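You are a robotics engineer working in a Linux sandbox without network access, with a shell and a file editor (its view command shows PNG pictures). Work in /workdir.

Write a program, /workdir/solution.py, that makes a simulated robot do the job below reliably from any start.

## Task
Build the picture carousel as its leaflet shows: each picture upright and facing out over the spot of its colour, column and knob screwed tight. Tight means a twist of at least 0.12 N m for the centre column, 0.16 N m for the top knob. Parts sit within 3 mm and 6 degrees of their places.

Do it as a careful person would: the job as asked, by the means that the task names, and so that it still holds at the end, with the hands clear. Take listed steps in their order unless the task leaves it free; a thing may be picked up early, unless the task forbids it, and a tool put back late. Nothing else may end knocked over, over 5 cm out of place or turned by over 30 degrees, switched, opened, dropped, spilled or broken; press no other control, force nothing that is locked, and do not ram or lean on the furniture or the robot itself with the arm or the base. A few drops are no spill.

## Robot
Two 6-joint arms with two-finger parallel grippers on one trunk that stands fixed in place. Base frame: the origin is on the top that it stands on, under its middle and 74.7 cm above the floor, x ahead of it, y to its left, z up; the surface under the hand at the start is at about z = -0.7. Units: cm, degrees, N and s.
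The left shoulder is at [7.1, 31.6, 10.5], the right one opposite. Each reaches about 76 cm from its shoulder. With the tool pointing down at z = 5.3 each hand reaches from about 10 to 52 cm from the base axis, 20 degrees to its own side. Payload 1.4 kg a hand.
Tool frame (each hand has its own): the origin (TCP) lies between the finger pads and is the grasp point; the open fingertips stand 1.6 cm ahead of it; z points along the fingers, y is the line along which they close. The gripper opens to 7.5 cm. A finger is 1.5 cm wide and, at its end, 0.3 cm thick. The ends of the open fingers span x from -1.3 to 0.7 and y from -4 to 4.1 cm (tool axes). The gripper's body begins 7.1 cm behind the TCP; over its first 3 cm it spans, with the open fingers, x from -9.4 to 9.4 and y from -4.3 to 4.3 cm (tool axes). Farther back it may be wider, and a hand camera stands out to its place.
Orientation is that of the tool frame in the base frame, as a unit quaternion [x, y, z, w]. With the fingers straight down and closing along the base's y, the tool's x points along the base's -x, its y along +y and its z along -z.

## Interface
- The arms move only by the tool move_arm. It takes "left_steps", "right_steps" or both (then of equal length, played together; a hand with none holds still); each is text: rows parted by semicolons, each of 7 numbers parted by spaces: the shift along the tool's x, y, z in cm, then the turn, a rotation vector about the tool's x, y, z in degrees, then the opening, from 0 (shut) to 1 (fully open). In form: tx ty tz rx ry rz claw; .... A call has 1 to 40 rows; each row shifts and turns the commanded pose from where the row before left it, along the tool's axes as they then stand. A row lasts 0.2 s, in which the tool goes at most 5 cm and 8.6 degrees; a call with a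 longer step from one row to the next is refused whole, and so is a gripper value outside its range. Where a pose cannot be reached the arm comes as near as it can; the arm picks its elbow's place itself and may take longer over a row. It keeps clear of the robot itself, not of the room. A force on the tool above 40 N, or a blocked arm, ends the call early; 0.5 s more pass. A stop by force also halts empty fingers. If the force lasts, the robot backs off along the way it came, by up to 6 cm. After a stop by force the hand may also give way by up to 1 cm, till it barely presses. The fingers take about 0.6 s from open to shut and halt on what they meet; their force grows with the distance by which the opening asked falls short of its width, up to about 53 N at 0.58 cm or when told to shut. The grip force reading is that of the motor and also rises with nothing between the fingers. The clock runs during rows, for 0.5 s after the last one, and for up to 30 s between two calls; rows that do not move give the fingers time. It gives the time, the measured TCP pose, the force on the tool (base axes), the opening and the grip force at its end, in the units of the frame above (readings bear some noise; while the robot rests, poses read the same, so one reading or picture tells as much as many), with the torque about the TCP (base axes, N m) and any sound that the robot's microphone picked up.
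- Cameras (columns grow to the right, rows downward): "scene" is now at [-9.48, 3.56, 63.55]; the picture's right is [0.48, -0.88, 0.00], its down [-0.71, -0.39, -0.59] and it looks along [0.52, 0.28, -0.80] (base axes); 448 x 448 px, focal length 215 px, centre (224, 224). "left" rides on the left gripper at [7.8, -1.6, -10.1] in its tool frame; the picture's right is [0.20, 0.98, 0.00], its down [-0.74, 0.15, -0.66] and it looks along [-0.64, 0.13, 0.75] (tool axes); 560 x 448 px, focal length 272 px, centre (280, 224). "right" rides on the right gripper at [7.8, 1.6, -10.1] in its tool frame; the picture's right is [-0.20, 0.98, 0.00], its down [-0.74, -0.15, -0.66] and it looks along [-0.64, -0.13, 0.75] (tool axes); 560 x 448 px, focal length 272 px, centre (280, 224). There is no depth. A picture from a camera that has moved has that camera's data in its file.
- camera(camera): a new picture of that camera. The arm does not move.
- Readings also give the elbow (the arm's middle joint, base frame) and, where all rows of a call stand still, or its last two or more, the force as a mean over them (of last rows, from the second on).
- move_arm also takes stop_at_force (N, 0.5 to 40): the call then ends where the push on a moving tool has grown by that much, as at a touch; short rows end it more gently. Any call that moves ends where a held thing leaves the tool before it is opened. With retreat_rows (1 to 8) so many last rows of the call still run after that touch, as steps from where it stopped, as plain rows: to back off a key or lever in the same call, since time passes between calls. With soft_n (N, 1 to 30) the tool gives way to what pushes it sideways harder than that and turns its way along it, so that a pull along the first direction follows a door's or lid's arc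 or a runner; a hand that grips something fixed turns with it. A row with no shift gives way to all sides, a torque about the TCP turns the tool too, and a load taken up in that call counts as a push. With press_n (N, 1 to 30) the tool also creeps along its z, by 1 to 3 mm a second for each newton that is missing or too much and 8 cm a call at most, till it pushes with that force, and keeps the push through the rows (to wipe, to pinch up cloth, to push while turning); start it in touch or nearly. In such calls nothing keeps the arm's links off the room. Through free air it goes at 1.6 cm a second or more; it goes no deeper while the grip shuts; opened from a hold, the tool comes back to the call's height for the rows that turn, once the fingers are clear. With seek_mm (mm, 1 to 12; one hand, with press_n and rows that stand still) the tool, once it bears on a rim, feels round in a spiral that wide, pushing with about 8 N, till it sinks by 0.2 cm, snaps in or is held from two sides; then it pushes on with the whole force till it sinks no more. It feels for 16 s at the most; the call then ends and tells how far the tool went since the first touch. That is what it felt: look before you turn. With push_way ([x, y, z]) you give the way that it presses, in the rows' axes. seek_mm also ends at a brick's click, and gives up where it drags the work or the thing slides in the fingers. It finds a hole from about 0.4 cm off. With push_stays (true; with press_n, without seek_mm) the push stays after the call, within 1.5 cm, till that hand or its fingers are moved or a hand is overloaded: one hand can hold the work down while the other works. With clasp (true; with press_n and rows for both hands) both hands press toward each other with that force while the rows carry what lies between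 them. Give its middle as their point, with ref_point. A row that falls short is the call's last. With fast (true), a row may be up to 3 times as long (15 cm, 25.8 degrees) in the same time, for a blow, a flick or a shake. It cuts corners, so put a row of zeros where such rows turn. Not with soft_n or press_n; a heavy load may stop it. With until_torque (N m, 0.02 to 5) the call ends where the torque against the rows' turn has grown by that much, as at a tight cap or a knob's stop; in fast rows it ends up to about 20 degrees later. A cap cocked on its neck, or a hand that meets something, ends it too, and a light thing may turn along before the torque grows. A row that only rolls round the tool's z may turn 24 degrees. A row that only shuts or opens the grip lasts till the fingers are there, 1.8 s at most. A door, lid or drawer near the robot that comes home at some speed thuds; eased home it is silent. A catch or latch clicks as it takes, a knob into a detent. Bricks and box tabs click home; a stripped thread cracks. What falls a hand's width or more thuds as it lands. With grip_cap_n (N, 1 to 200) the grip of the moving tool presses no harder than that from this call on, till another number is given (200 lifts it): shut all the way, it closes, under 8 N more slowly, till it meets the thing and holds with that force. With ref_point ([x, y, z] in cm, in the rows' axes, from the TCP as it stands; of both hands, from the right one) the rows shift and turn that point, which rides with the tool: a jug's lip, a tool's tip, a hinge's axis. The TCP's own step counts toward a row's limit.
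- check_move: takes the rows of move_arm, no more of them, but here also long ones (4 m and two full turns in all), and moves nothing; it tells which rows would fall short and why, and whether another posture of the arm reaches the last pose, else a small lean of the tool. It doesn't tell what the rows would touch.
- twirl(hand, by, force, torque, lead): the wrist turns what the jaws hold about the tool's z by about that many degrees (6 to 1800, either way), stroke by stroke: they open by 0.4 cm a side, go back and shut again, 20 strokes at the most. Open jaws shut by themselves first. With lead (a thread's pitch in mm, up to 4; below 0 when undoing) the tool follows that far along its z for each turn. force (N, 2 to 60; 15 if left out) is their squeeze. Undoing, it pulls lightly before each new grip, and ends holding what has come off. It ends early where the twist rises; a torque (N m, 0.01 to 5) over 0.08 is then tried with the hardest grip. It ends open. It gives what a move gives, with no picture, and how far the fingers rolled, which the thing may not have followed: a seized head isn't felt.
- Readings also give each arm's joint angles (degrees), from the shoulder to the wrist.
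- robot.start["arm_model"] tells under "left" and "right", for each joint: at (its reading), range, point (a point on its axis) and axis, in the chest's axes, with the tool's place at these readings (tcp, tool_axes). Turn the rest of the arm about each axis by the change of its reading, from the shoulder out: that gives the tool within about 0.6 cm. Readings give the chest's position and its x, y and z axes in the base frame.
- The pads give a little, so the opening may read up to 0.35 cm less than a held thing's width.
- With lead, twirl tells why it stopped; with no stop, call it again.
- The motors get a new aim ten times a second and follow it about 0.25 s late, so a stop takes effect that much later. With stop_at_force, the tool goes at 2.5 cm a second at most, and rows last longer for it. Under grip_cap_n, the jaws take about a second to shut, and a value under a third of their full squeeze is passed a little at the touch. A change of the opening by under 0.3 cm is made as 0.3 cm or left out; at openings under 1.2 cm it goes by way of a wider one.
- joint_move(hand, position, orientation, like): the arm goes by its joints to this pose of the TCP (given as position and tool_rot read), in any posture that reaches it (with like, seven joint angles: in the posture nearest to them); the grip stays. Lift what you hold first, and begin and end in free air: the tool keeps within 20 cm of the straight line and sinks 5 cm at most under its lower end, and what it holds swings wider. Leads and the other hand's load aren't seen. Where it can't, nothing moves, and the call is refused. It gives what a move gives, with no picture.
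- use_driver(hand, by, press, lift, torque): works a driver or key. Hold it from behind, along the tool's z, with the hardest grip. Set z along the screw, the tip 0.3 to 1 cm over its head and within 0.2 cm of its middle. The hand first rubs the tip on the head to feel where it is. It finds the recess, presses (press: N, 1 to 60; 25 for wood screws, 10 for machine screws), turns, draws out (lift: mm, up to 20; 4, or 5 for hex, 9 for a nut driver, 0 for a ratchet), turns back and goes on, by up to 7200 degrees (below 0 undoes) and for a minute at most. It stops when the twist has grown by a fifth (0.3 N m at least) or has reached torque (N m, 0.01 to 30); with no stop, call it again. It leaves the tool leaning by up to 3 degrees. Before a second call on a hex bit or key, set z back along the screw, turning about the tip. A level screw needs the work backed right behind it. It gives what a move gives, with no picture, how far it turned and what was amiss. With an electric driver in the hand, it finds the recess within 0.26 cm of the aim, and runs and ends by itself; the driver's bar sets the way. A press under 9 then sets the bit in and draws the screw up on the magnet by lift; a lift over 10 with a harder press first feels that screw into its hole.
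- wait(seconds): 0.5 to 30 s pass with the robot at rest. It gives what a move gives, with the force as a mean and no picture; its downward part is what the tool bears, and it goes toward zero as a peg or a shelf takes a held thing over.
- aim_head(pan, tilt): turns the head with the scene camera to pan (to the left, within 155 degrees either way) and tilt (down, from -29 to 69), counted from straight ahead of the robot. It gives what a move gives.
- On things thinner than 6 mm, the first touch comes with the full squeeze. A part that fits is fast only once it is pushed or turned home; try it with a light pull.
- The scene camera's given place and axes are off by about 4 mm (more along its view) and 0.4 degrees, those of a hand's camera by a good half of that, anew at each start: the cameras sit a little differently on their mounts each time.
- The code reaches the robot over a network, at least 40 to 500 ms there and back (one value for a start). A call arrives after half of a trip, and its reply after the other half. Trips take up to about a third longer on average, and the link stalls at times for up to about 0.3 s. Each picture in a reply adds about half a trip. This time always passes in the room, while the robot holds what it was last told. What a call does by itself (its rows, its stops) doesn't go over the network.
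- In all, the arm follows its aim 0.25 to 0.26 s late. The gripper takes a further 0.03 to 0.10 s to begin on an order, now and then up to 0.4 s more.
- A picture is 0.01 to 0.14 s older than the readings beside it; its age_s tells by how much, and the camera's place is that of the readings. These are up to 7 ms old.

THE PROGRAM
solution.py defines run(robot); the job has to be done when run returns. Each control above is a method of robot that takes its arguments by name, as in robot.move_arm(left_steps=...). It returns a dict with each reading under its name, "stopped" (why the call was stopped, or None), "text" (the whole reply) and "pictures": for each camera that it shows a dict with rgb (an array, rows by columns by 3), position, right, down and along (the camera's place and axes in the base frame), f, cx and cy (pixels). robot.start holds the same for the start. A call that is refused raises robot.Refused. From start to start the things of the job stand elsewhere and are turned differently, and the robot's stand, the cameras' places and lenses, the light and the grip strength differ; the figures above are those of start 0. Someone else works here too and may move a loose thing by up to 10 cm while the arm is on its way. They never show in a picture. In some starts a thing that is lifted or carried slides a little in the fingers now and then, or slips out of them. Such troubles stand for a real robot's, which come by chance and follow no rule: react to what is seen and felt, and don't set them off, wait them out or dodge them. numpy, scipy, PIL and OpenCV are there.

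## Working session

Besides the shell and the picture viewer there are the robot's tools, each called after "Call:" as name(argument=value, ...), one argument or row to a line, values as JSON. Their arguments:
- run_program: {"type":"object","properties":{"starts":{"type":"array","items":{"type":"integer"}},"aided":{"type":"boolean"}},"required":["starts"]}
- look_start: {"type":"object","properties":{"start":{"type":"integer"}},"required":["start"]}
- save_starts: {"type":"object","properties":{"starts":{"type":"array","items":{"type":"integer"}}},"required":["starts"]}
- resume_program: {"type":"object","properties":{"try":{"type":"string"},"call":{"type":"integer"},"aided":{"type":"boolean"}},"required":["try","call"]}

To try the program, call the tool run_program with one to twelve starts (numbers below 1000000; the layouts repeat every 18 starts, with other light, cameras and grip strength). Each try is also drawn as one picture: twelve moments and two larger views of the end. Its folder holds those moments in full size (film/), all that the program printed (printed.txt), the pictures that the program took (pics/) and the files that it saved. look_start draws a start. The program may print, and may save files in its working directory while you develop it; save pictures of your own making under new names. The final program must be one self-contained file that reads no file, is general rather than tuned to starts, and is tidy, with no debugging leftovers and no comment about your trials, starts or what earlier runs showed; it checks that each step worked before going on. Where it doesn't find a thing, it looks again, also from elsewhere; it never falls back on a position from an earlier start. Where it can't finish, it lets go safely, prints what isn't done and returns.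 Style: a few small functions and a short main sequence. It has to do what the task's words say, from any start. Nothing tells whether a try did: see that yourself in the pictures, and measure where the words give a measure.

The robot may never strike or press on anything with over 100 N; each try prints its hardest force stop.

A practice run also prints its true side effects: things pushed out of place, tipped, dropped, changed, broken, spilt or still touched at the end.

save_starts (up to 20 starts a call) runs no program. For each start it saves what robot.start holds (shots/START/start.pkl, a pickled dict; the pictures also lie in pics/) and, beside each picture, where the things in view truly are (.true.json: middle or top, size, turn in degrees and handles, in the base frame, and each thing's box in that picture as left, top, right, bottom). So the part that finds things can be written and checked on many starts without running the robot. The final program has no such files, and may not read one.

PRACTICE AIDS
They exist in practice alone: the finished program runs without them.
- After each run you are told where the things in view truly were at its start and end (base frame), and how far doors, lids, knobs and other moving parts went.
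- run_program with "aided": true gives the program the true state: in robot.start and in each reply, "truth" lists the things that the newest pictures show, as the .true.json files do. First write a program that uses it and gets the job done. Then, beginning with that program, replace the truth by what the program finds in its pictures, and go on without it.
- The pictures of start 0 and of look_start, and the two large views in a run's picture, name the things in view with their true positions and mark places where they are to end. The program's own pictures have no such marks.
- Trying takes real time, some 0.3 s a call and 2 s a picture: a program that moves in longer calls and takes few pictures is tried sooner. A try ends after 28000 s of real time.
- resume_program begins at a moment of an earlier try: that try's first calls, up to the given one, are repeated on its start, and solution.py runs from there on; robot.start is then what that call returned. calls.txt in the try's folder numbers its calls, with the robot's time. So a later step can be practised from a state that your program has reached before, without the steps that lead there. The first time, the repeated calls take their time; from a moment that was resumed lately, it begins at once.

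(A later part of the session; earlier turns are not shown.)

```bash
cd /workdir; cat src/g_hand.py
```

```text
# ---------------------------------------------------------------- taking and placing

# For each part: its width in the fingers, the height of the fingertips on it, the length of finger that
# touches it, and the directions from which it can be taken.
GRIPS = {"glide": (1.4, 0.45, 0.65, range(0, 360, 15)), "turntable": (2.8, 1.75, 1.4, range(0, 360, 15)),
         "column": (2.2, 4.7, 2.0, range(0, 360, 45)), "post": (1.9, 7.6, 2.0, range(0, 360, 60)),
         "picture": (0.3, 6.4, 2.2, (90, 270)), "roof": (2.7, 0.8, 1.0, range(30, 360, 60)),
         "collar": (2.1, 0.05, 0.7, range(0, 360, 15)), "knob": (2.6, 0.4, 1.4, range(0, 360, 15))}
SUBSETS = np.array([joints for joints in np.ndindex(2, 1, 2, 2, 2, 2)][1:], bool)


def pad_of(part):
    """The point between the fingers, in the tool's frame, that holds this part."""
    length = GRIPS[part.name][2]
    return np.array([0.45 - 0.33 * length, 0, 1.55 - length / 2])


def grasp_of(part, direction, pitch):
    """The pose of the tool on the part, with the fingers closing along this direction."""
    _, tips, length, _ = GRIPS[part.name]
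    height = tips + length / 2 * np.cos(np.radians(pitch)) + 0.4 * abs(np.sin(np.radians(pitch)))
    return shift(0, 0, height) @ rot("z", direction - 90) @ rot("y", 180 - pitch) @ shift(*-pad_of(part))


def gap_for(part):
    return GRIPS[part.name][0] + 1.7


def overlap(part):
    """How far the fingers reach down over the part."""
    return part.shape.edges[:, 0, 2].max() - GRIPS[part.name][1]


def crowding(bench, arm, q, part):
    """A cost for bringing the hand down to these joint angles so close to other things that it may brush them."""
    way = lifted(arm, q, [0.9 * (GRIPS[part.name][1] < 2), 3, 6])
    gaps = gap_for(part), 0.7 * GRIPS[part.name][0]
    lack = 0.15 - min(bench.clearance(arm, way, gap, part.family() + [bench.other(arm)]).min() for gap in gaps)
    return 0 if lack < 0 else 5 + 20 * lack if lack < 0.9 else np.inf


def plan(bench, part, seats, depth):
    """The cheapest way to bring the part into one of the seats: cost, arm, grasp and the seat's number."""
    direction, pitch = np.reshape(np.meshgrid(GRIPS[part.name][3], np.arange(-30, 70, 2.5 if part.shape is PICTURE else 5)), (2, -1))
    grasps, plans, holders = grasp_of(part, direction, pitch), [], [arm for arm in bench.arms if arm.held is part]
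    if holders:
        grasps, pitch = inv(part.pose()) @ holders[0].pose()[None], 0
    starts, ends = part.pose() @ grasps, seats[:, None] @ grasps
    for arm in holders or bench.arms:
        take, give, above = arm.solve(starts), arm.solve(ends), arm.solve(shift(0, 0, max(depth, min(overlap(part), 3))) @ ends)
        cost = effort(take) + np.maximum(effort(give), effort(above)) + ((pitch - 8) / 25) ** 2
        if part.shape is PICTURE:  # the arm is most exact across its own plane
            cost += (give[..., 5] / 18) ** 2
        cost += 4 * blindness(bench, arm, shift(0, 0, 2) @ starts, apply(part.pose(), at_height(ring(4, 1), GRIPS[part.name][1])), [part])
        for row, seat in zip(cost, shift(0, 0, depth + 0.1) @ seats):
            row += 3 * blindness(bench, arm, shift(0, 0, 1) @ seat @ grasps, apply(seat, at_height(ring(4, 1), 0)), [part])
        checked_take, checked_give = np.zeros(len(grasps), bool), np.zeros(cost.shape, bool)
        while np.isfinite(cost.min()):
            seat, grasp = np.unravel_index(cost.argmin(), cost.shape)
            if not checked_take[grasp]:
                cost[:, grasp] += crowding(bench, arm, take[grasp], part)
                checked_take[grasp] = True
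            elif not checked_give[seat, grasp]:
                alike = norm(give - give[seat, grasp], axis=-1) < 1
                cost[alike] += crowding(bench, arm, give[seat, grasp], part)
                checked_give |= alike
            else:
                plans.append((cost[seat, grasp], arm, grasps[grasp], seat))
                break
    return min(plans, key=lambda option: option[0], default=None)


def landing(arm, target, point, tolerance):
    """Where the shoulder alone would set a point of the tool down, compared with its place at the target.

    Gives the joint angles there, the miss in units of the tolerance, and the best changes of the other joints.
    The tolerance is given along the pads, across them and upward.
    """
    q, wanted = arm.q.copy(), apply(target, point)[0]
    for _ in range(4):
        place = apply(arm.pose(q), point)[0]
        ways = arm.joint_twists(q, place)
        q[1] += (wanted[2] - place[2]) / ways[2, 1]
    scale = adjoint(rot("z", 90 - yaw_of(target @ rot("z", 90)))) / np.c_[tolerance]
    miss = scale @ np.r_[wanted - place, to_twist(target @ inv(arm.pose(q)))[3:]]
    ways = scale @ (ways - np.outer(ways[:, 1], ways[2] / ways[2, 1]))
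    steps = np.linalg.pinv(ways * SUBSETS[:, None]) @ miss * SUBSETS
    risk = ((miss - steps @ ways.T) ** 2).sum(1) + 0.15 * SUBSETS @ (norm(ways, axis=0) * SCATTER) ** 2
    risk += 10 * (((miss - steps @ ways.T) ** 2).sum(1) > 0.7)
    return q, norm(miss), steps[risk.argmin()]


def line_up(arm, sight, height, tolerance):
    """Hovers so that lowering the shoulder alone hits the target. `sight` looks and gives target and point."""
    for attempt in range(6):
        target, point = sight()
        for trims in range(5):
            q, miss, steps = landing(arm, target, point, tolerance)
            above = apply(arm.pose(arm.q + steps), point)[0, 2] - apply(target, point)[0, 2]
            high = abs(above - height - 0.2) > 0.6
            if miss < (0.8 if trims else 1 + 0.2 * attempt) and not high:
                break
            arm.trim(lifted(arm, arm.q + steps, (height - above) * high), (steps != 0) | (SHOULDER * high > 0))
        if trims == 0:
            return q
    raise Trouble("the " + arm.name + " hand could not be lined up")


def is_gripped(arm, part):
    return arm.gap > 0.1 and abs(arm.gap - GRIPS[part.name][0]) < 0.3


def grip(arm, part):
    """Shuts the fingers on the part and checks that it is between them."""
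    arm.open(0)
    if not is_gripped(arm, part):
        raise Missing(part)


def track(view, part):
    """Fits a part where it should be; if it fits clearly better nearby, it has been pushed or has slid there."""
    held = part.parent and not isinstance(part.parent, Part)
    if held and part.shape is PICTURE:
        frame, upsets = part.parent, [([0, 0, 0, 0.1, 0, 0.1], 0, 0)]
    elif held:
        frame, margin = part.parent, 0.3 if part.shape is GLIDE else 0.04 if part.shape.period else 0.1
        upsets = [([0.02, 0, 0.02, 0.1, 0.3, 0.1], 0, 1), ([0.3, 0, 0.6, 0.5, 6, 1], margin, 1), ([0.5, 0, 1, 1, 14, 8], margin + 0.08, 0.45)]
    else:
        frame, loose = part, not part.parent or part.parent.shape is TRAY
        upsets = [(sliding(0.05, 1.5), 0, 1), (sliding(0.6 if part.parent else 1.2, 8), 0.12, 0.7),
                  (sliding(4, 8 * bool(part.shape.period)), 0.22, 0.5 * loose)]
    best, likeliest, covariance = 0.32, upsets[0][0], part.belief.covariance.copy()
    for doubt, margin, enough in upsets:
        frame.loosen(doubt)
        if best < enough and (score := view.match(part)[0] - margin) > best:
            best, likeliest = score, doubt
        part.belief.covariance = covariance.copy()
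    frame.loosen(likeliest)
    return view.fit(part, part.shape.least)


def reach(bench, arm, part, grasp):
    """Brings the fingers round the part, steering by the hand's camera, and shuts them."""
    def sight():
        view, before = bench.look(arm), part.local
        if part.parent and not track(view, part.parent) and view.match(part)[0] < 0.6:
            raise Missing(part.parent)
        if not track(view, part):
            raise Missing(part)
        for twin in bench.parts:  # a search may have come upon one of the same kind
            if twin is not part and twin.shape is part.shape and norm((twin.pose() - part.pose())[:3, 3]) < 1:
                twin.local = before
        return part.pose() @ grasp, pad_of(part)

    arm.opening = FULL_GAP * 0.75
    bench.travel(arm, lifted(arm, arm.solve(part.pose() @ grasp), overlap(part) + 3))
    q = line_up(arm, sight, overlap(part) + 1.2, [0.15, 0.15, 1, 2.5, 2.5, 2.5 if len(GRIPS[part.name][3]) < 9 else 10])
    arm.open(gap_for(part))
    for _ in range(7):
        arm.trim(q, SHOULDER > 0)
        lack = apply(part.pose() @ grasp - arm.pose(), pad_of(part))[0, 2]
        if abs(lack) < 0.2 * GRIPS[part.name][2]:
            break
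        q[1] = lifted(arm, arm.q, lack)[1]
    view = bench.look(arm)
    for thing in filter(None, (part.parent, part)):
        view.fit(thing)
    grip(arm, part)


def hold(arm, part):
    """From here on the part rides with the hand, whose fingers have centred and squared it."""
    arm.held, arm.in_step, part.origin = part, False, (part.parent, part.local, arm.q)
    arm.grip.put(arm, shift(*pad_of(part)), [0.02, 0.04, 0.02, 0.7, 0.1, 1.5] if part.shape is PICTURE else [0.06, 0.04, 0.06, 0.7, 2, 1.5])
    pads, directions = inv(part.pose()) @ arm.grip.pose(), np.array(GRIPS[part.name][3])
    closing = yaw_of(pads @ rot("z", 90))
    square = rot("z", (directions[abs(wrap(directions - closing)).argmin()] if len(directions) < 9 else closing) - 90)
    pads = inv(square) @ pads
    pads = square @ shift(pads[0, 3], 0, pads[2, 3]) @ rot("y", np.degrees(np.arctan2(pads[0, 2], pads[2, 2])))
    part.put(arm.grip, inv(pads), np.zeros(6))


def straight(arm, motion):
    """Joint angles along a straight motion of the tool, which leans outward where wrist or elbow near their stops."""
    twist = to_twist(inv(arm.pose()) @ motion @ arm.pose())
    poses = arm.pose() @ np.array([to_pose(share * twist) for share in np.linspace(0, 1, int(norm(twist[:3]) / 1.5) + 2)[1:]])
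    axis = arm.joint_twists(arm.q, np.zeros(3))[3:, 3]
    for _ in range(12):
        q = arm.solve(poses)
        lean = np.maximum(q[:, 3] - HIGHEST[3] - 1, LOWEST[2] - q[:, 2]).clip(0) / 3
        poses[:, :3, :3] = Rotation.from_rotvec(np.outer(-lean, axis), degrees=True).as_matrix() @ poses[:, :3, :3]
    return list(q)


def follow_slide(view, picture):
    """A held picture is seen edge-on, so that only the rounded end of its near edge shows whether it has slid."""
    side, heights = np.sign((inv(picture.pose()) @ view.camera.pose())[0, 3]), np.arange(5, -4, -0.05)
    slide = heights[view.end_of_colour(apply(picture.pose(), np.outer(heights, UP) + [2.8 * side, 0, 0]))] - 0.4
    if -3 < slide < -0.5:
        picture.local = picture.local @ shift(0, 0, slide)


def check_hold(view, arm):
    if not is_gripped(arm, arm.held) or not track(view, arm.held):
        raise Trouble(f"the {arm.held.name} has slipped")
    if arm.held.shape is PICTURE:
        follow_slide(view, arm.held)


def watch(bench, arm, base):
    """Measures the held part and, unless that hides it, the base."""
    view = bench.look(arm)
    if len(view.visible_edges(base)) > 20 and not track(view, base):
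        raise Missing(base)
    check_hold(view, arm)
    return view


def offer(bench, arm, base, mouth, tolerance, amend=lambda view: np.eye(4)):
    """Lines the held part's underside up over this pose on the base. Gives the joint angles at the touch."""
    def sight():
        amendment = amend(watch(bench, arm, base))
        in_hand = inv(arm.pose()) @ arm.held.pose()
        return base.pose() @ mouth @ amendment @ inv(in_hand), in_hand[:3, 3]

    return line_up(arm, sight, 1.0, tolerance)


def height_over(part, pose):
    return (inv(pose) @ part.pose())[2, 3]


def feel(arm, mouth, depth):
    """Drags the held part to and fro across the mouth with a light push, till it sinks in by this depth."""
    part, drag = arm.held, 0.8
    for spot in ring(13, 0.3)[np.arange(0, 49, 7) % 13]:
        height = height_over(part, mouth)
        if height < -depth or norm((mouth - part.pose())[:2, 3]) > 0.8:
            break
        goal = mouth @ shift(*spot, min(height, 0.1) - 0.25)
        way, q = unit((goal - part.pose())[:3, 3] * [1, 1, 0]), arm.solve(goal @ inv(part.pose()) @ arm.pose())
        aim = q + arm.strain(q, goal[:3, 3], drag * way - 1.3 * UP) + 0.8 * STICTION * np.clip((q - arm.q) / 0.2, -1, 1)
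        arm.send(np.linspace(arm.aim, aim, 4)[1:])
        drag = np.clip(drag + 1.3 * (goal - part.pose())[:3, 3] @ way, 0, 2)


def dip(arm, q, depth):
    """Lowers the shoulder alone, bit by bit, to this depth under q or till the held part bears on something."""
    push = arm.strain(q, arm.pose(q)[:3, 3], -1.5 * UP)
    for sink in np.linspace(0, depth, int(depth / 0.45) + 2)[1:]:
        aim, height = np.where(SHOULDER, lifted(arm, q, -sink) + arm.lag + push, arm.steady(arm.q)), arm.pose()[2, 3]
        arm.send([arm.steady(arm.q), aim, aim], 0.1)
        skid = (arm.pose(q) @ inv(arm.pose()) @ arm.held.pose() - arm.held.pose())[:2, 3]
        if arm.pose()[2, 3] > height - 0.12 or norm(skid) > 0.35 + 0.2 * sink:
            return


def touch(part, base, rim):
    """Tells the filter that the held part rests at the height of this pose on the base."""
    base.loosen([0, 0, 0.15, 0, 0, 0])
    part.parent.loosen([0.1, 0, 0.1, 0, 0, 0])
    jacobian = (adjoint(inv(part.pose())) @ (part.jacobian() - base.jacobian()))[2:3]
    spread = jacobian @ part.belief.covariance @ jacobian.T
    part.belief.update([-height_over(part, base.pose() @ rim)], np.eye(1) / 0.03 ** 2, jacobian, spread)


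def press(arm, force, rounds=2):
    """Pushes straight down with this force, while all joints are rocked out of their friction."""
    middle = arm.q + arm.strain(arm.q, arm.pose()[:3, 3], -force * UP)
    signs = np.array([[1, 1, -1, 1, 1, 1], [-1, 1, -1, 1, -1, -1], [-1, -1, 1, -1, -1, 1], [1, -1, 1, -1, 1, -1]] * rounds)
    arm.send([(arm.aim + middle) / 2, middle] + [middle + STICTION * sign for sign in signs] + [middle] * 2)


def let_go(arm, part):
    arm.held, arm.in_step = None, False
    arm.send([arm.q] * 2)
    arm.open(gap_for(part))
    way = straight(arm, shift(0, 0, overlap(part) + 0.5))
    arm.move(way + [lifted(arm, way[-1], 2)], 0.4)
```

```bash
cd /workdir; cat src/h_job.py
```

```text
# ---------------------------------------------------------------- trying again

def write_off(arm):
    """Notes that the held part has left the fingers: it fell back where it was taken from, or lies under the hand."""
    part, arm.held = arm.held, None
    parent, local, q = part.origin
    if norm((arm.pose() - arm.pose(q))[:2, 3]) < 1:
        part.put(parent, local, standing(0.3, 3))
    else:
        part.put(None, level(part.pose(), 0), standing(2, part.shape.period / 4))
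    return part


def withdraw(arm):
    """Draws the hand straight up. Gives the part that it has lost, if any."""
    lost = write_off(arm) if arm.held and not is_gripped(arm, arm.held) else None
    if not arm.held:
        arm.open(max(arm.opening, min(arm.gap + 1.7, FULL_GAP)))
    arm.move(straight(arm, shift(0, 0, np.clip(24 - arm.pose()[2, 3], 0.1, 11))), 0.3)
    if not arm.in_step:
        arm.get_in_step()
    return lost


def put_back(bench, arm):
    """Sets the held part back where it was taken from."""
    part, (parent, local, q) = arm.held, arm.held.origin
    depth = FITS[part.name].depth if parent is bench.turntable else 1.1
    bench.travel(arm, lifted(arm, q, depth + 3))
    if part.shape in (POST, PICTURE):  # these only stand in their narrow seats
        with suppress(Trouble):
            q = lifted(arm, offer(bench, arm, parent, shift(0, 0, depth) @ local, [0.17, 0.1, 1, 15, 15, 2]), -depth)
    arm.move([q], 0.2)
    part.put(parent, local, standing(0.4, 0))
    let_go(arm, part)


def needs_new_grasp(arm):
    """Parts that are held by a round side turn easily in the fingers; with others it has to be seen."""
    part = arm.held
    turned = tilt_of(arm.pose(part.origin[2]) @ inv(arm.pose()) @ part.pose()) > 8
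    return part.shape in (GLIDE, TURNTABLE, COLLAR, KNOB) or (turned and part.shape in (POST, ROOF))


def may_have_fallen(part):
    """Tells whether it is a small round part, or a bare plate that has been lifted."""
    return not part.shape.period or (part.shape in (TURNTABLE, ROOF) and part.origin and part.family() == [part])


def recover(bench, missing):
    """Draws the hands back, and looks where everything is now."""
    for arm in bench.arms:
        missing = withdraw(arm) or missing
    for arm in sorted(bench.arms, key=lambda arm: bool(arm.held)):
        if arm.held and needs_new_grasp(arm):
            put_back(bench, arm)
        bench.park(arm)
    view = bench.overview()
    for part in bench.looks:
        if not part.parent and part is not bench.column:
            track(view, part)
    if missing and may_have_fallen(missing):
        seek(bench, missing)
    elif missing in bench.looks and not locate(bench, missing) and missing.pose()[2, 3] < 1:
        find(bench, missing)
    if may_have_fallen(bench.turntable):  # it may have pushed the foot, and will hide it again
        locate(bench, bench.foot)


def confirm(bench, part):
    if not locate(bench, part):
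        raise Missing(part)


def persist(action, bench, *arguments):
    """Does the action; where it meets trouble, recovers and tries again."""
    for _ in range(4):
        try:
            return action(bench, *arguments)
        except Trouble as trouble:
            print(f"Trying again, since {trouble}.")
            with suppress(Trouble):
                recover(bench, trouble.part)
    return action(bench, *arguments)


# ---------------------------------------------------------------- joining parts

# For each part: how deep it goes into its seat, how far it is first dipped in, the height above which it
# is taken to rest on the rim, how exactly it has to be turned, the push that seats it, and how often it
# is offered by sight alone before it is felt in.
Fit = namedtuple("Fit", "depth lead rim turn push patience")
FITS = {"glide": Fit(0.8, 0.3, -0.05, 20, 0, 0), "turntable": Fit(0.65, 0.65, -0.32, 20, 6, 0),
        "column": Fit(0.4, 0.4, 0.15, 20, 4, 0), "post": Fit(1.0, 1.0, -0.1, 2, 8, 1),
        "picture": Fit(8.7, 1.3, -0.75, 1.3, 3, 6), "roof": Fit(3.45, 1.3, -0.65, 2, 8, 1),
        "collar": Fit(1.5, 1.2, -0.25, 20, 2, 2), "knob": Fit(0.1, 0.7, -0.35, 20, 0, 2)}
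ANY_TURN = rot("z", np.arange(0, 360, 15))


def choose(bench, part, seats, depth):
    """Settles on arm, grasp and seat, and gets the other arm out of the way."""
    choice = plan(bench, part, seats, depth)
    if not choice:
        raise Trouble(f"the {part.name} is out of reach")
    bench.park(bench.other(choice[1]))
    return choice[1:]


def fetch(bench, part, base, seats):
    """Takes the part and carries it over the handiest of the seats. Gives the arm and that seat."""
    depth = FITS[part.name].depth
    arm, grasp, number = choose(bench, part, base.pose() @ seats, depth)
    if not arm.held:
        rise = depth + 1 if part.parent is base else 2
        reach(bench, arm, part, grasp)
        hold(arm, part)
        arm.move(straight(arm, shift(0, 0, rise)), 0.4)
        track(bench.look(arm), part)
    pose = base.pose() @ shift(0, 0, depth) @ seats[number] @ inv(part.pose()) @ arm.pose()
    bench.travel(arm, lifted(arm, arm.solve(pose), 3))
    watch(bench, arm, base)
    return arm, seats[number]


def seen_height(view, part, base, seat):
    """The part's height over its seat as the picture shows it, even while the base is lifted or tipped."""
    covariance = base.belief.covariance.copy()
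    base.loosen([0.2, 0.2, 0.3, 3, 3, 2])
    measurement, base.belief.covariance = view.match(base)[1], covariance
    return height_over(part, base.pose() @ to_pose(measurement[0] if measurement else np.zeros(6)) @ seat)


def is_fast(bench, arm, base):
    """Pulls lightly at the held part. Tells whether the base comes along."""
    arm.send([arm.q] * 2)
    q, seat = arm.q, inv(base.pose()) @ arm.held.pose()
    for lift in np.arange(0.6, 3, 0.2):
        arm.send([lifted(arm, q, lift)] * 2)
        if height_over(arm.held, base.pose() @ seat) > 0.42:
            break
    fast = seen_height(bench.look(arm), arm.held, base, seat) < 0.18
    arm.move([q], 0.2)
    return fast


def catches(bench, arm, height):
    """Presses and turns the held part on its stud. Tells whether the thread has caught."""
    press(arm, 4)
    way = arc(bench, arm, height)[1]
    stroke(arm, way, 6)
    bench.turntable.loosen(sliding(0.1, 15))
    track(bench.look(arm), bench.turntable)
    if is_fast(bench, arm, bench.turntable):
        return True
    arm.move(way[::-2])
    return False


def has_entered(bench, arm, base, mouth):
    """Tells whether the held part is in. A post may have tipped the turntable instead, and the collar itself."""
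    part, depth = arm.held, FITS[arm.held.name].lead / 2
    if part is bench.knob:
        return catches(bench, arm, mouth[2, 3])
    sunk = height_over(part, base.pose() @ mouth) < -depth
    if sunk and part.shape in (POST, COLLAR):
        check_hold(view := bench.look(arm), arm)
        return seen_height(view, part, base, mouth) < -depth
    return sunk


def comes_off(bench, arm, base, mouth):
    """Lifts the held part off the mouth. A post that takes the turntable along is in after all, and is lowered again."""
    q = arm.q
    arm.move([lifted(arm, q, 1.5)], 0.3)
    stuck = arm.held.shape is POST and seen_height(bench.look(arm), arm.held, base, mouth) < -0.1
    if stuck:
        arm.move([q], 0.2)
    return not stuck


def enter(bench, arm, base, mouth):
    """Feels the held part into the mouth of its seat."""
    part, fit = arm.held, FITS[arm.held.name]
    if part is bench.column:  # it sinks in so little that the height of its stud has to be felt first
        dip(arm, offer(bench, arm, base, shift(0.65) @ mouth, [0.2, 0.2, 1, 2, 2, fit.turn]), 1.0)
        if height_over(part, base.pose() @ mouth) < -0.85:
            raise Missing(base)
        touch(part, base, mouth)
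        arm.move([lifted(arm, arm.q, 1.5)], 0.3)
    for attempt, turn in enumerate((0, 0, 0, -1.9, 1.9, -3.3, 3.3)):  # feeling cannot search the way that the turntable turns along
        aim = shift(*(rot("z", turn) @ mouth - mouth)[:3, 3]) @ mouth
        dip(arm, offer(bench, arm, base, aim, [0.12, 0.12, 1, 2, 2, fit.turn]), fit.lead)
        if part.shape is GLIDE and attempt == 2:  # the fingertips may be in its way; it can be taken anew from here
            return
        if height_over(part, base.pose() @ mouth) > fit.rim:
            touch(part, base, mouth)
        if attempt >= fit.patience:
            feel(arm, base.pose() @ aim, fit.lead / 2)
        if has_entered(bench, arm, base, mouth) or not comes_off(bench, arm, base, mouth):
            return
        arm.grip.loosen([0.08, 0, 0.12, 0, 1, 0])
    raise Trouble(f"the {part.name} does not go in")


def set_in(bench, arm, base, seat):
    """Enters the held part into its seat and pushes it home."""
    part, fit = arm.held, FITS[arm.held.name]
    enter(bench, arm, base, shift(0, 0, fit.depth) @ seat)
    if fit.depth > 1:
        arm.move(straight(arm, base.pose() @ seat @ inv(part.pose())), 0.2)
    for force in fit.push * np.array([1, 1.4, 1.8]) if fit.push else []:
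        press(arm, force)
        height = height_over(part, base.pose() @ seat)
        if height < -1.3:
            raise Missing(base)
        if -0.45 < height < 0.2:
            return
    if fit.push and height_over(part, base.pose() @ seat) > 0.5:
        raise Trouble(f"the {part.name} does not go home")


def mount(bench, part, base, seats):
    """Brings the part into a seat, lets it go and checks that it sits there."""
    arm, seat = fetch(bench, part, base, seats)
    set_in(bench, arm, base, seat)
    part.put(base, seat, standing(0.03, 0.5))
    let_go(arm, part)
    view = bench.look(arm)
    track(view, base)
    part.loosen([0.05, 0.05, 0.8, 1, 1, 1])
    if not view.fit(part, part.shape.least):
        raise Missing(part)
    if height_over(part, base.pose() @ seat) > 0.5:
        raise Trouble(f"the {part.name} stands too high")


def post_tops(bench, view, seat, lean):
    """Measures how the loose posts beside a picture's seat lean. Gives the places of their tops, seen from the seat."""
    tops = []
    for post in sorted(bench.posts, key=lambda post: norm((post.local - seat)[:3, 3]))[:2]:
        upright = level(post.local, 0.75)
        post.put(bench.turntable, upright, [0, 0, 0, lean, lean, 0.3])
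        view.fit(post, 0.33)
        tops.append(tuple(apply(inv(seat) @ post.local, 9.7 * UP)[0, :2]))
        post.put(bench.turntable, upright, np.zeros(6))
    return np.array(sorted(tops))


def slide_down(bench, arm, seat, aside):
    """Slides the held picture down its grooves. Tells whether it has come all the way."""
    def lean_of_mouth(view):
        one, other = post_tops(bench, view, seat, 2.5)[:, 1]
        return shift(aside, (one + other) / 2) @ rot("z", np.degrees((other - one) / SOCKETS[0, 0]))

    table, picture, fit = bench.turntable, arm.held, FITS["picture"]
    mouth = shift(0, 0, fit.depth) @ seat
    dip(arm, offer(bench, arm, table, mouth, [0.17, 0.08, 1, 2, 2, fit.turn], lean_of_mouth), fit.lead)
    if height_over(picture, table.pose() @ mouth) > fit.rim:
        return False
    arm.move(straight(arm, table.pose() @ shift(0, 0, 4) @ seat @ inv(picture.pose())), 0.2)
    track(bench.look(arm), table)
    arm.move(straight(arm, table.pose() @ seat @ inv(picture.pose())), 0.2)
    press(arm, fit.push)
    return height_over(picture, table.pose() @ seat) < 0.6


def slot(bench, picture, seat):
    """Brings the picture into its seat between two posts. An edge that has missed its groove spreads them."""
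    table = bench.turntable
    arm, _ = fetch(bench, picture, table, seat[None])
    for aside in (0, 0, -0.35, 0, 0.35, -0.35):
        if slide_down(bench, arm, seat, aside):
            break
        arm.move(straight(arm, shift(0, 0, FITS["picture"].depth + 1.3 - height_over(picture, table.pose() @ seat))), 0.25)
    else:
        raise Trouble("the picture does not go in")
    picture.put(table, seat, standing(0.03, 0.5))
    let_go(arm, picture)
    track(view := bench.look(arm), table)
    if np.ptp(post_tops(bench, view, seat, 4)[:, 0]) > SOCKETS[0, 0] + 0.7:
        picture.loosen([0.1, 0.3, 0.6, 2, 2, 4])
        raise Trouble("the picture is wedged")


def on_axis(part, table, height):
    """The seat at this height on the turntable's axis, turned as the part is now."""
    return shift(0, 0, height) @ rot("z", yaw_of(inv(table.pose()) @ part.pose()))


def arc(bench, arm, height):
    """Joint angles that turn the held part clockwise at this height, in steps of 7.5 degrees as far as the arm can.

    Gives the whole arc and its rest from here on.
    """
    pose, grasp = bench.turntable.pose() @ on_axis(arm.held, bench.turntable, height), inv(arm.held.pose()) @ arm.pose()
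    q = arm.solve(pose @ rot("z", np.arange(180, -181, -7.5)) @ grasp)
    free = np.isfinite(effort(q)) & (bench.clearance(arm, q - SHOULDER, gap_for(arm.held)) > 0.1)
    first, last = 24 - np.argmin([*free[23::-1], False]), 24 + np.argmin([*free[25:], False])
    return q[first + (last - first) % (int(arm.held.shape.period / 7.5) or 1):last + 1], q[24:last + 1]


def stroke(arm, way, force):
    """Turns the held part along the way with a growing push. Gives the twist against the turn at its end."""
    centre, forces = arm.held.pose()[:3, 3], np.interp(np.arange(len(way)) - len(way), [-9, -5], [min(10, force), force])
    goals = [q + arm.strain(q, centre, -push * UP) for q, push in zip(way, forces)]
    arm.move(goals[:-5:2] + goals[-5:], 2)
    return arm.reply[arm.name + "_torque"][2]


def tighten(arm, way, tight):
    """Turns the held part till it is tight. The push on it brakes the turntable, which slips before the thread can strip."""
    part, twists, rise, force = arm.held, [], 0, 150 * tight + 8
    while len(twists) < 3 or rise < 1.4 * tight:
        if len(way) < 4 or len(twists) * len(way) * 7.5 > 3600:
            raise Trouble(f"the {part.name} does not get tight")
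        arm.send([arm.q] * 2)
        arm.open(gap_for(part) + 0.4)
        arm.move(way[::-3], 3)
        grip(arm, part)
        twists.append(stroke(arm, way, force))
        rise = twists[-1] - min(np.median(twists[:4]), 0.11)
        if rise > 0.08 and arm.reply[arm.name + "_contact_force"][2] < 31:
            force += 3
    arm.send([arm.q] * 2)


def screw(bench, part, start, home, tight):
    """Sets the part on its stud, unless it is there already, and screws it tight."""
    table = bench.turntable
    if part.parent is table and norm(part.local[:2, 3]) < 1:
        arm, grasp, _ = choose(bench, part, part.pose()[None], 0)
        reach(bench, arm, part, grasp)
        hold(arm, part)
    else:
        arm, seat = fetch(bench, part, table, shift(0, 0, start) @ ANY_TURN)
        set_in(bench, arm, table, seat)
    try:
        whole, rest = arc(bench, arm, home)
        stroke(arm, rest, 3)
        tighten(arm, whole, tight)
    finally:
        table.loosen(sliding(0.1, 18))
        track(bench.look(arm), table)
        part.put(table, on_axis(part, table, home), standing(0.02, 2))
        let_go(arm, part)


def turn_table(bench, heading):
    """Turns the turntable by its column to this heading."""
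    column, table = bench.column, bench.turntable
    for count in range(int(abs(wrap(heading - yaw_of(table.pose()))) / 100) + 1, 0, -1):
        turns = rot("z", np.linspace(0, wrap(heading - yaw_of(table.pose())) / count, 15))
        arm, grasp, _ = choose(bench, column, column.pose() @ turns[-1:], 0)
        reach(bench, arm, column, grasp)
        arm.move([q + arm.strain(q, column.pose()[:3, 3], -3 * UP) for q in arm.solve(column.pose() @ turns @ grasp)])
        table.local = table.local @ turns[-1]
        table.loosen(sliding(0.1, 4))
        let_go(arm, column)
        track(bench.look(arm), table)


def present(bench, part, seats, turns):
    """Gives the turntable that one of these turns which makes it easiest to bring the part into its seat."""
    table, pose, costs = bench.turntable, bench.turntable.local, {}
    for turn in turns:
        table.local = pose @ rot("z", turn)
        if choice := plan(bench, part, table.pose() @ seats, FITS[part.name].depth):
            costs[turn] = choice[0] + 0.6 * (turn != 0) + abs(turn) / 400
    table.local = pose
    if turn := min(costs, key=costs.get, default=0):
        persist(turn_table, bench, yaw_of(pose) + turn)


def draw_near(bench, plate):
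    """While the plate lies too far off to be taken, drags it nearer with the fingertips at one of its holes."""
    arm = min(bench.arms, key=lambda arm: arm.distance(plate.pose()))
    for force in (5, 7, 9):
        if arm.distance(plate.pose()) < 61:
            return
        confirm(bench, plate)
        hole = min(plate.pose() @ shift(*SOCKETS.T, 0.6), key=arm.distance)
        trail = shift(*hole[:3, 3]) @ rot("z", arm.bearing(hole[:3, 3])) @ shift(np.arange(0.8, 42 - arm.distance(hole), -2))
        way = arm.solve(trail @ rot("y", 128) @ rot("z", -35 * arm.side) @ shift(-0.7, 0, -1.55))
        if np.isinf(effort(way)).any():
            raise Trouble(f"the {plate.name} is out of reach")
        arm.opening = 0
        bench.travel(arm, lifted(arm, way[0], 3))
        arm.move([q + arm.strain(q, pose[:3, 3], -force * UP) for q, pose in zip(way, trail)], 0.2)
        arm.in_step = False
        arm.move([lifted(arm, arm.q, 6)], 0.4)
        plate.put(None, trail[-1] @ inv(trail[0]) @ plate.pose(), standing(3, 15))
        if not locate(bench, plate):
            find(bench, plate)


def set_aside(bench, part, base, spots):
    """Stands the part on one of these spots on the base, from where it can be taken in a handier way."""
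    arm, spot = fetch(bench, part, base, np.concatenate(spots[:, None] @ ANY_TURN))
    dip(arm, offer(bench, arm, base, spot, [0.4, 0.4, 1, 2, 2, 30]), 0.7)
    part.put(base, level(inv(base.pose()) @ part.pose(), spot[2, 3]), standing(0.3, 3))
    let_go(arm, part)


def tell_colours(bench, part, patches):
    """For each colour, the number of the patch on the part that has it."""
    hues = np.full(len(patches), np.nan)
    for view in inspect(bench, part):
        if track(view, part):
            hues = np.where(np.isnan(hues), [view.hue(apply(part.pose(), patch)) for patch in patches], hues)
            misfit = np.nan_to_num(wrap(np.subtract.outer(list(COLOURS.values()), hues))) ** 2
            rows, numbers = linear_sum_assignment(misfit)
            if not np.isnan(hues).any() and misfit[rows, numbers].max() < 50 ** 2:
                return dict(zip(COLOURS, numbers))
    raise Missing(part)


# ---------------------------------------------------------------- the leaflet's steps

def get_ready(bench):
    persist(survey, bench)
    for arm in bench.arms:
        persist(calibrate, bench, arm)


def fit_glides(bench):
    persist(confirm, bench, bench.foot)
    for glide, pocket in zip(bench.glides, POCKETS):
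        persist(mount, bench, glide, bench.foot, shift(*pocket, 1.2) @ ANY_TURN)


def fit_turntable(bench):
    persist(mount, bench, bench.turntable, bench.foot, shift(0, 0, 2.3) @ ANY_TURN)
    bench.turntable.put(None, level(bench.turntable.pose(), 2.3), standing(0.1, 1))
    bench.glide_heading = yaw_of(bench.foot.pose())
    bench.foot.put(bench.turntable, shift(0, 0, -2.3), standing(0.03, 0))


def fit_column(bench):
    table = bench.turntable
    persist(confirm, bench, bench.column)
    if min(arm.distance(bench.column.pose()) for arm in bench.arms) > 61:  # the hand that gets there leans too much for screwing
        over_glides = rot("z", bench.glide_heading - yaw_of(table.pose()) + np.arange(0, 360, 120)) @ shift(3.9, 0, 1.75)
        persist(set_aside, bench, bench.column, table, over_glides)
    persist(screw, bench, bench.column, 4.1, 3.5, 0.12)


def fit_posts(bench):
    heading, distance = yaw_of(bench.turntable.pose()), bench.arms[0].distance
    turn = wrap(bench.glide_heading + 30 - heading, 60)  # a push on a socket right beyond a glide could lever the plate off its pin
    if abs(turn) > 6:
        persist(turn_table, bench, heading + turn)
    sockets = [rot("z", 60 * k) @ shift(SOCKETS[0, 0], 0, 0.75) for k in range(6)]
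    sockets.sort(key=lambda socket: -distance(bench.turntable.pose() @ socket))
    for post, socket in zip(sorted(bench.posts, key=lambda post: distance(post.pose())), sockets):
        seats = socket @ rot("z", np.arange(0, 360, 120))
        present(bench, post, seats, range(-120, 181, 60))
        persist(mount, bench, post, bench.turntable, seats)


def fit_pictures(bench):
    table, border = bench.turntable, np.array([(x, -0.15, 8.35) for x in np.linspace(-2.4, 2.4, 9)])
    spots = persist(tell_colours, bench, table, [at_height(ring(5, 0.2, 0, spot), 1.75) for spot in SPOTS])
    pictures = persist(tell_colours, bench, bench.picture_rack, [apply(picture.local, border) for picture in bench.pictures])
    for colour in COLOURS:
        picture = bench.pictures[pictures[colour]]
        seat = rot("z", 120 + 60 * spots[colour]) @ shift(0, -5.72, 1.75)
        present(bench, picture, seat[None], range(-165, 181, 15))
        persist(slot, bench, picture, seat)


def fit_roof(bench):
    persist(draw_near, bench, bench.roof)
    persist(mount, bench, bench.roof, bench.turntable, shift(0, 0, 10.5) @ rot("z", np.arange(0, 360, 60)))


def fit_collar(bench):
    persist(mount, bench, bench.collar, bench.turntable, shift(0, 0, 12.45) @ ANY_TURN)


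def fit_knob(bench):
    seats, rack = bench.turntable.pose() @ shift(0, 0, 13.85) @ ANY_TURN, bench.picture_rack
    arm = persist(choose, bench, bench.knob, seats, 0)[0]
    if arm.distance(seats[0]) > max(39, bench.other(arm).distance(seats[0])):  # a stretched arm screws badly: pass the knob on
        spots = shift([-3.1, -3.1, 3.1, 3.1], [-6, 6, -6, 6], 1.6)
        persist(set_aside, bench, bench.knob, rack, min(spots, key=lambda spot: bench.other(arm).distance(rack.pose() @ spot))[None])
    persist(screw, bench, bench.knob, 13.85, 13.25, 0.16)


def run(robot):
    bench = Bench(robot)
    steps = {"survey": get_ready, "glides": fit_glides, "turntable": fit_turntable, "column": fit_column, "posts": fit_posts,
             "pictures": fit_pictures, "roof": fit_roof, "collar": fit_collar, "knob": fit_knob}
    try:
        for name, step in list(steps.items()):
            step(bench)
            del steps[name]
        print("The carousel is built.")
    except Trouble as trouble:
        print(f"Giving up, since {trouble}. Not done: {', '.join(steps)}.")
    for arm in bench.arms:
        with suppress(Trouble):
            withdraw(arm)
            if arm.held:
                put_back(bench, arm)
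            bench.park(arm)
```

```bash
cd /workdir; cat src/a_math.py src/b_shape.py src/c_parts.py
```

```text
"""Builds the picture carousel with two arms.

All parts are known shapes whose edges are fitted in the pictures. One Kalman filter holds their
poses together with the errors of the arms and cameras. Lengths are in cm, angles in degrees, and
z = 0 is the table top.
"""
from collections import namedtuple
from contextlib import suppress
from itertools import islice

import cv2
import numpy as np
from numpy.linalg import inv, norm
from scipy.optimize import linear_sum_assignment
from scipy.spatial import ConvexHull
from scipy.spatial.transform import Rotation


class Trouble(Exception):
    """A step did not work out."""
    part = None


class Missing(Trouble):
    def __init__(self, part):
        super().__init__(f"the {part.name} is not where it was")
        self.part = part


# ---------------------------------------------------------------- poses

def rot(axis, degrees):
    angle = np.radians(degrees)
    i, j = {"x": (1, 2), "y": (2, 0), "z": (0, 1)}[axis]
    pose = np.zeros(np.shape(angle) + (4, 4)) + np.eye(4)
    pose[..., i, i] = pose[..., j, j] = np.cos(angle)
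    pose[..., j, i], pose[..., i, j] = np.sin(angle), -np.sin(angle)
    return pose


def shift(x=0.0, y=0.0, z=0.0):
    place = np.stack(np.broadcast_arrays(x, y, z), -1)
    pose = np.zeros(place.shape[:-1] + (4, 4)) + np.eye(4)
    pose[..., :3, 3] = place
    return pose


def to_pose(twist):
    pose = shift(*twist[:3])
    pose[:3, :3] = Rotation.from_rotvec(twist[3:], degrees=True).as_matrix()
    return pose


def to_twist(pose):
    return np.r_[pose[:3, 3], Rotation.from_matrix(pose[:3, :3]).as_rotvec(degrees=True)]


def adjoint(pose):
    """Carries a small twist from the frame at `pose` to the frame that `pose` is given in."""
    turn = pose[:3, :3]
    return np.block([[turn, np.radians(np.cross(pose[:3, 3], turn.T).T)], [np.zeros((3, 3)), turn]])


def apply(pose, points):
    return points @ np.swapaxes(pose[..., :3, :3], -1, -2) + pose[..., None, :3, 3]


def yaw_of(pose):
    return np.degrees(np.arctan2(pose[..., 1, 0], pose[..., 0, 0]))


def tilt_of(pose):
    return np.degrees(np.arccos(np.clip(pose[..., 2, 2], -1, 1)))


def wrap(angle, period=360):
    return (angle + period / 2) % period - period / 2


def unit(vectors):
    return vectors / (norm(vectors, axis=-1, keepdims=True) + 1e-12)


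# ---------------------------------------------------------------- arm kinematics, from the arm's own base

TOOL = shift(16.63, 0, -4.4) @ rot("y", 90)
LINK_MASSES = [(0, (0, 0, 0)), (1.4, (0, 0, 13)), (1.0, (12, 0, 5)), (0.45, (5, 0, 2)), (0.4, (1, 0, 0)), (0.7, (6, 0, -4))]


def links(side, q):
    """The frame and the axis of each joint."""
    chain = [((0, 0, 10.5), "z", -side, 0), ((2, 0, 0), "y", 1, 0), ((0, 0, 26.4), "y", 1, 90),
             ((24.5, 0, 6), "y", 1, 0), ((7.4, 0, 0), "z", side, 90), ((0, 0, 0), "x", -side, 0)]
    frame, result = np.eye(4), []
    for j, (offset, axis, sign, zero) in enumerate(chain):
        frame = frame @ shift(*offset) @ rot(axis, sign * (q[..., j] - zero))
        result.append((frame, sign * frame[..., :3, "xyz".index(axis)]))
    return result


def forward(side, q):
    return links(side, q)[-1][0] @ TOOL


def inverse(side, pose):
    """Joint angles for a tool pose; where it is out of reach the elbow comes out straight."""
    wrist = pose @ inv(TOOL)
    x, y, z = np.moveaxis(wrist[..., :3, 3], -1, 0)
    heading = np.arctan2(y, x)
    turn = rot("z", -np.degrees(heading)) @ wrist
    pitch = np.arctan2(-turn[..., 2, 0], turn[..., 0, 0])
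    out, up = np.hypot(x, y) - 2 - 7.4 * np.cos(pitch), z - 10.5 + 7.4 * np.sin(pitch)
    upper, fore = 26.4, np.hypot(24.5, 6)
    bend = np.arccos(np.clip((out ** 2 + up ** 2 - upper ** 2 - fore ** 2) / (2 * upper * fore), -1, 1))
    shoulder = np.arctan2(out, up) - np.arctan2(fore * np.sin(bend), upper + fore * np.cos(bend))
    elbow = bend + np.arctan2(6, 24.5)
    swing = np.pi / 2 + side * np.arcsin(np.clip(turn[..., 1, 0], -1, 1))
    roll = side * np.arctan2(turn[..., 1, 2], turn[..., 1, 1])
    return np.degrees(np.stack([-side * heading, shoulder, elbow, pitch + np.pi / 2 - shoulder - elbow, swing, roll], -1))


def gravity_torques(side, q):
    mass, moment, torques = 0, 0, []
    for (frame, axis), (kilos, centre) in zip(links(side, q)[::-1], LINK_MASSES[::-1]):
        mass, moment = mass + kilos, moment + kilos * (frame @ [*centre, 1])[..., :3]
        torques.append((np.cross(moment - mass * frame[..., :3, 3], [0, 0, -0.0981]) * axis).sum(-1))
    return np.stack(torques[::-1], -1)


# ---------------------------------------------------------------- shapes

def ring(count, radius, phase=0.0, centre=(0, 0)):
    angle = np.radians(phase + np.arange(count) * 360 / count)
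    return np.c_[np.cos(angle), np.sin(angle)] * radius + centre


def oblong(length, width):
    return np.array([[1, 1], [-1, 1], [-1, -1], [1, -1]]) * [length / 2, width / 2]


def at_height(outline, z):
    return np.c_[outline, np.full(len(outline), z)]


def solid(corners):
    """The planes of a convex body, always sixteen of them."""
    planes = ConvexHull(corners).equations
    return np.resize(planes[np.unique(planes.round(4) + 0.0, axis=0, return_index=True)[1]], (16, 4))


def distance_to(solids, points):
    """About how far each point lies outside the nearest of the solids."""
    heights = points @ solids[..., :3].reshape(-1, 3).T + solids[..., 3].ravel()
    return heights.reshape(*points.shape[:-1], -1, 16).max(-1).min(-1)


class Shape:
    """Convex solids, and samples of their edges: point, direction and the normals of both faces."""

    def __init__(self, period, step=0.5, least=0.33):
        self.period, self.step, self.least = period, step, least  # least: the share of its edges that a close view has to show
        self.edges, self.solids = np.zeros((0, 4, 3)), np.zeros((0, 16, 4))

    def line(self, a, b, one, other):
        count = max(1, int(norm(b - a) / self.step))
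        samples = [[a + (b - a) * (i + 0.7) / (count + 0.4), unit(b - a), one, other] for i in range(count)]
        self.edges = np.concatenate([self.edges, samples])

    def marks(self, outlines, z):
        for outline in outlines:
            corners = at_height(outline, z)
            for a, b in zip(corners, np.roll(corners, -1, 0)):
                self.line(a, b, UP, UP)
        return self

    def dish(self, outline, bottom, top):
        """A dish in one colour shows the foot of its near wall and the top of its far wall."""
        corners = at_height(outline, 0)
        for a, b in zip(corners, np.roll(corners, -1, 0)):
            for z, normal in (bottom, np.cross(b - a, UP)), (top, np.cross(a - b, UP)):
                self.line(a + z * UP, b + z * UP, unit(normal), unit(normal))
        floor = at_height(oblong(*np.ptp(outline, axis=0) - 0.5), 0)
        self.solids = np.array([solid(np.r_[floor, floor + 0.4 * UP])])
        return self

    def prism(self, outline, bottom, top):
        corners, rise = at_height(outline, bottom), UP * (top - bottom)
        normals = unit(np.cross(np.roll(corners, -1, 0) - corners, UP))
        for a, b, normal, before in zip(corners, np.roll(corners, -1, 0), normals, np.roll(normals, 1, 0)):
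            self.line(a, b, normal, -UP)
            self.line(a + rise, b + rise, normal, UP)
            self.line(a, a + rise, normal, before)
        coarse = corners[::-(-len(corners) // 14)]
        self.solids = np.concatenate([self.solids, [solid(np.r_[coarse, coarse + rise])]])
        return self


UP = np.array([0.0, 0.0, 1.0])
COLOURS = {"red": 0, "yellow": 50, "green": 125, "blue": 220, "orange": 25, "purple": 278}  # hues, in the spots' order
SOCKETS, SPOTS, POCKETS = ring(6, 6.61), ring(6, 6.57, 30), ring(3, 4.2)

FOOT = Shape(120).prism(ring(48, 5.99), 0, 2.0).prism(ring(10, 0.4), 2.0, 2.9).marks([ring(14, 0.77, 0, c) for c in POCKETS], 2.0)
GLIDE = Shape(0).prism(ring(14, 0.7), 0.08, 1.02)
TURNTABLE = (Shape(60).prism(ring(6, 8.3), 0, 1.75).prism(ring(24, 1.39), 1.75, 3.5).prism(ring(10, 0.33), 3.5, 4.45)
             .marks([ring(3, 0.92, 180 + 60 * k, c) for k, c in enumerate(SOCKETS)] + [ring(10, 0.53, 0, c) for c in SPOTS], 1.75))
COLUMN = Shape(45, 0.4).prism(ring(8, 1.2, 22.5), 0, 6.95).prism(ring(10, 0.38), 6.95, 10.32)
POST = Shape(120).prism(ring(6, 1.097, 30), 1.02, 9.68).prism(ring(10, 0.13), 9.68, 10.33)
for face in at_height(ring(3, 1), 0):
    for lip in (0.95 * face + 0.19 * np.cross(UP, face), 0.95 * face - 0.19 * np.cross(UP, face)):
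        POST.line(lip + 1.3 * UP, lip + 9 * UP, face, face)
PICTURE = Shape(360).prism(oblong(5.6, 0.3), 0, 8.6)  # it faces along its -y
ROOF = (Shape(60).prism(ring(6, 8.3), 0, 0.6).prism(ring(24, 1.48), 0.6, 1.8)
        .marks([ring(10, 0.39, 0, c) for c in SOCKETS], 0.6).marks([ring(10, 0.42)], 1.8))
COLLAR = Shape(0, least=0.46).prism(ring(20, 1.1), 0, 0.9).marks([ring(10, 0.45)], 0.9)
KNOB = Shape(0, least=0.4).prism(ring(24, 1.29), 0.03, 1.8).marks([ring(24, 1.13)], 1.95)
HOLES, SLOTS = [(x, y) for x in (-2.4, 2.4) for y in (-4.8, 0, 4.8)], [(x, y) for x in (-6.2, 0, 6.2) for y in (-4.4, 4.4)]
POST_RACK = Shape(180, 0.75).prism(oblong(10, 15), 0, 1.6).marks([oblong(1.53, 1.53) + hole for hole in HOLES], 1.6)
PICTURE_RACK = Shape(180, 0.8).prism(oblong(16, 17), 0, 1.6).marks([oblong(0.4, 5.8) + slot for slot in SLOTS], 1.6)
TRAY = Shape(180, 0.8).dish(np.concatenate([ring(12, 0.85, 90 * k, c)[:4] for k, c in enumerate(oblong(6.6, 20.05))]), 0.25, 1.1)
LEAFLET = Shape(360, 1.0).prism(oblong(0.4, 42), 0.3, 30)

OPEN_FINGERS = Shape(0, 0.2)  # their outline, in the tool's frame
for mirror in ([1, 1, 1], [1, -1, 1]):
    corners = np.array([(0.63, 5.89, -4.3), (0.67, 4.53, -1.17), (0.68, 4.03, 1.54), (0.68, 3.75, 1.54), (-0.55, 3.8, 1.62),
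                        (-3.93, 3.64, -3.63)]) * mirror
    for a, b in zip(corners, corners[1:]):
        OPEN_FINGERS.line(a, b, -UP, -UP)
FINGER = np.array([solid([(x, y, z) for z, xs, ys in sections for x in xs for y in ys]) for sections in (
    [(1.7, (-0.6, 0.8), (-0.08, 0.4)), (-1.3, (-2.7, 0.9), (0.0, 0.85))],
    [(-1.3, (-2.7, 0.9), (0.0, 0.9)), (-7.0, (-8.5, 1.3), (0.2, 3.3))])])
PALM = np.array([solid([(x, y, z) for x in (-9.4, 0.6) for y in (-6, 6) for z in (-6.3, -25)])])
```

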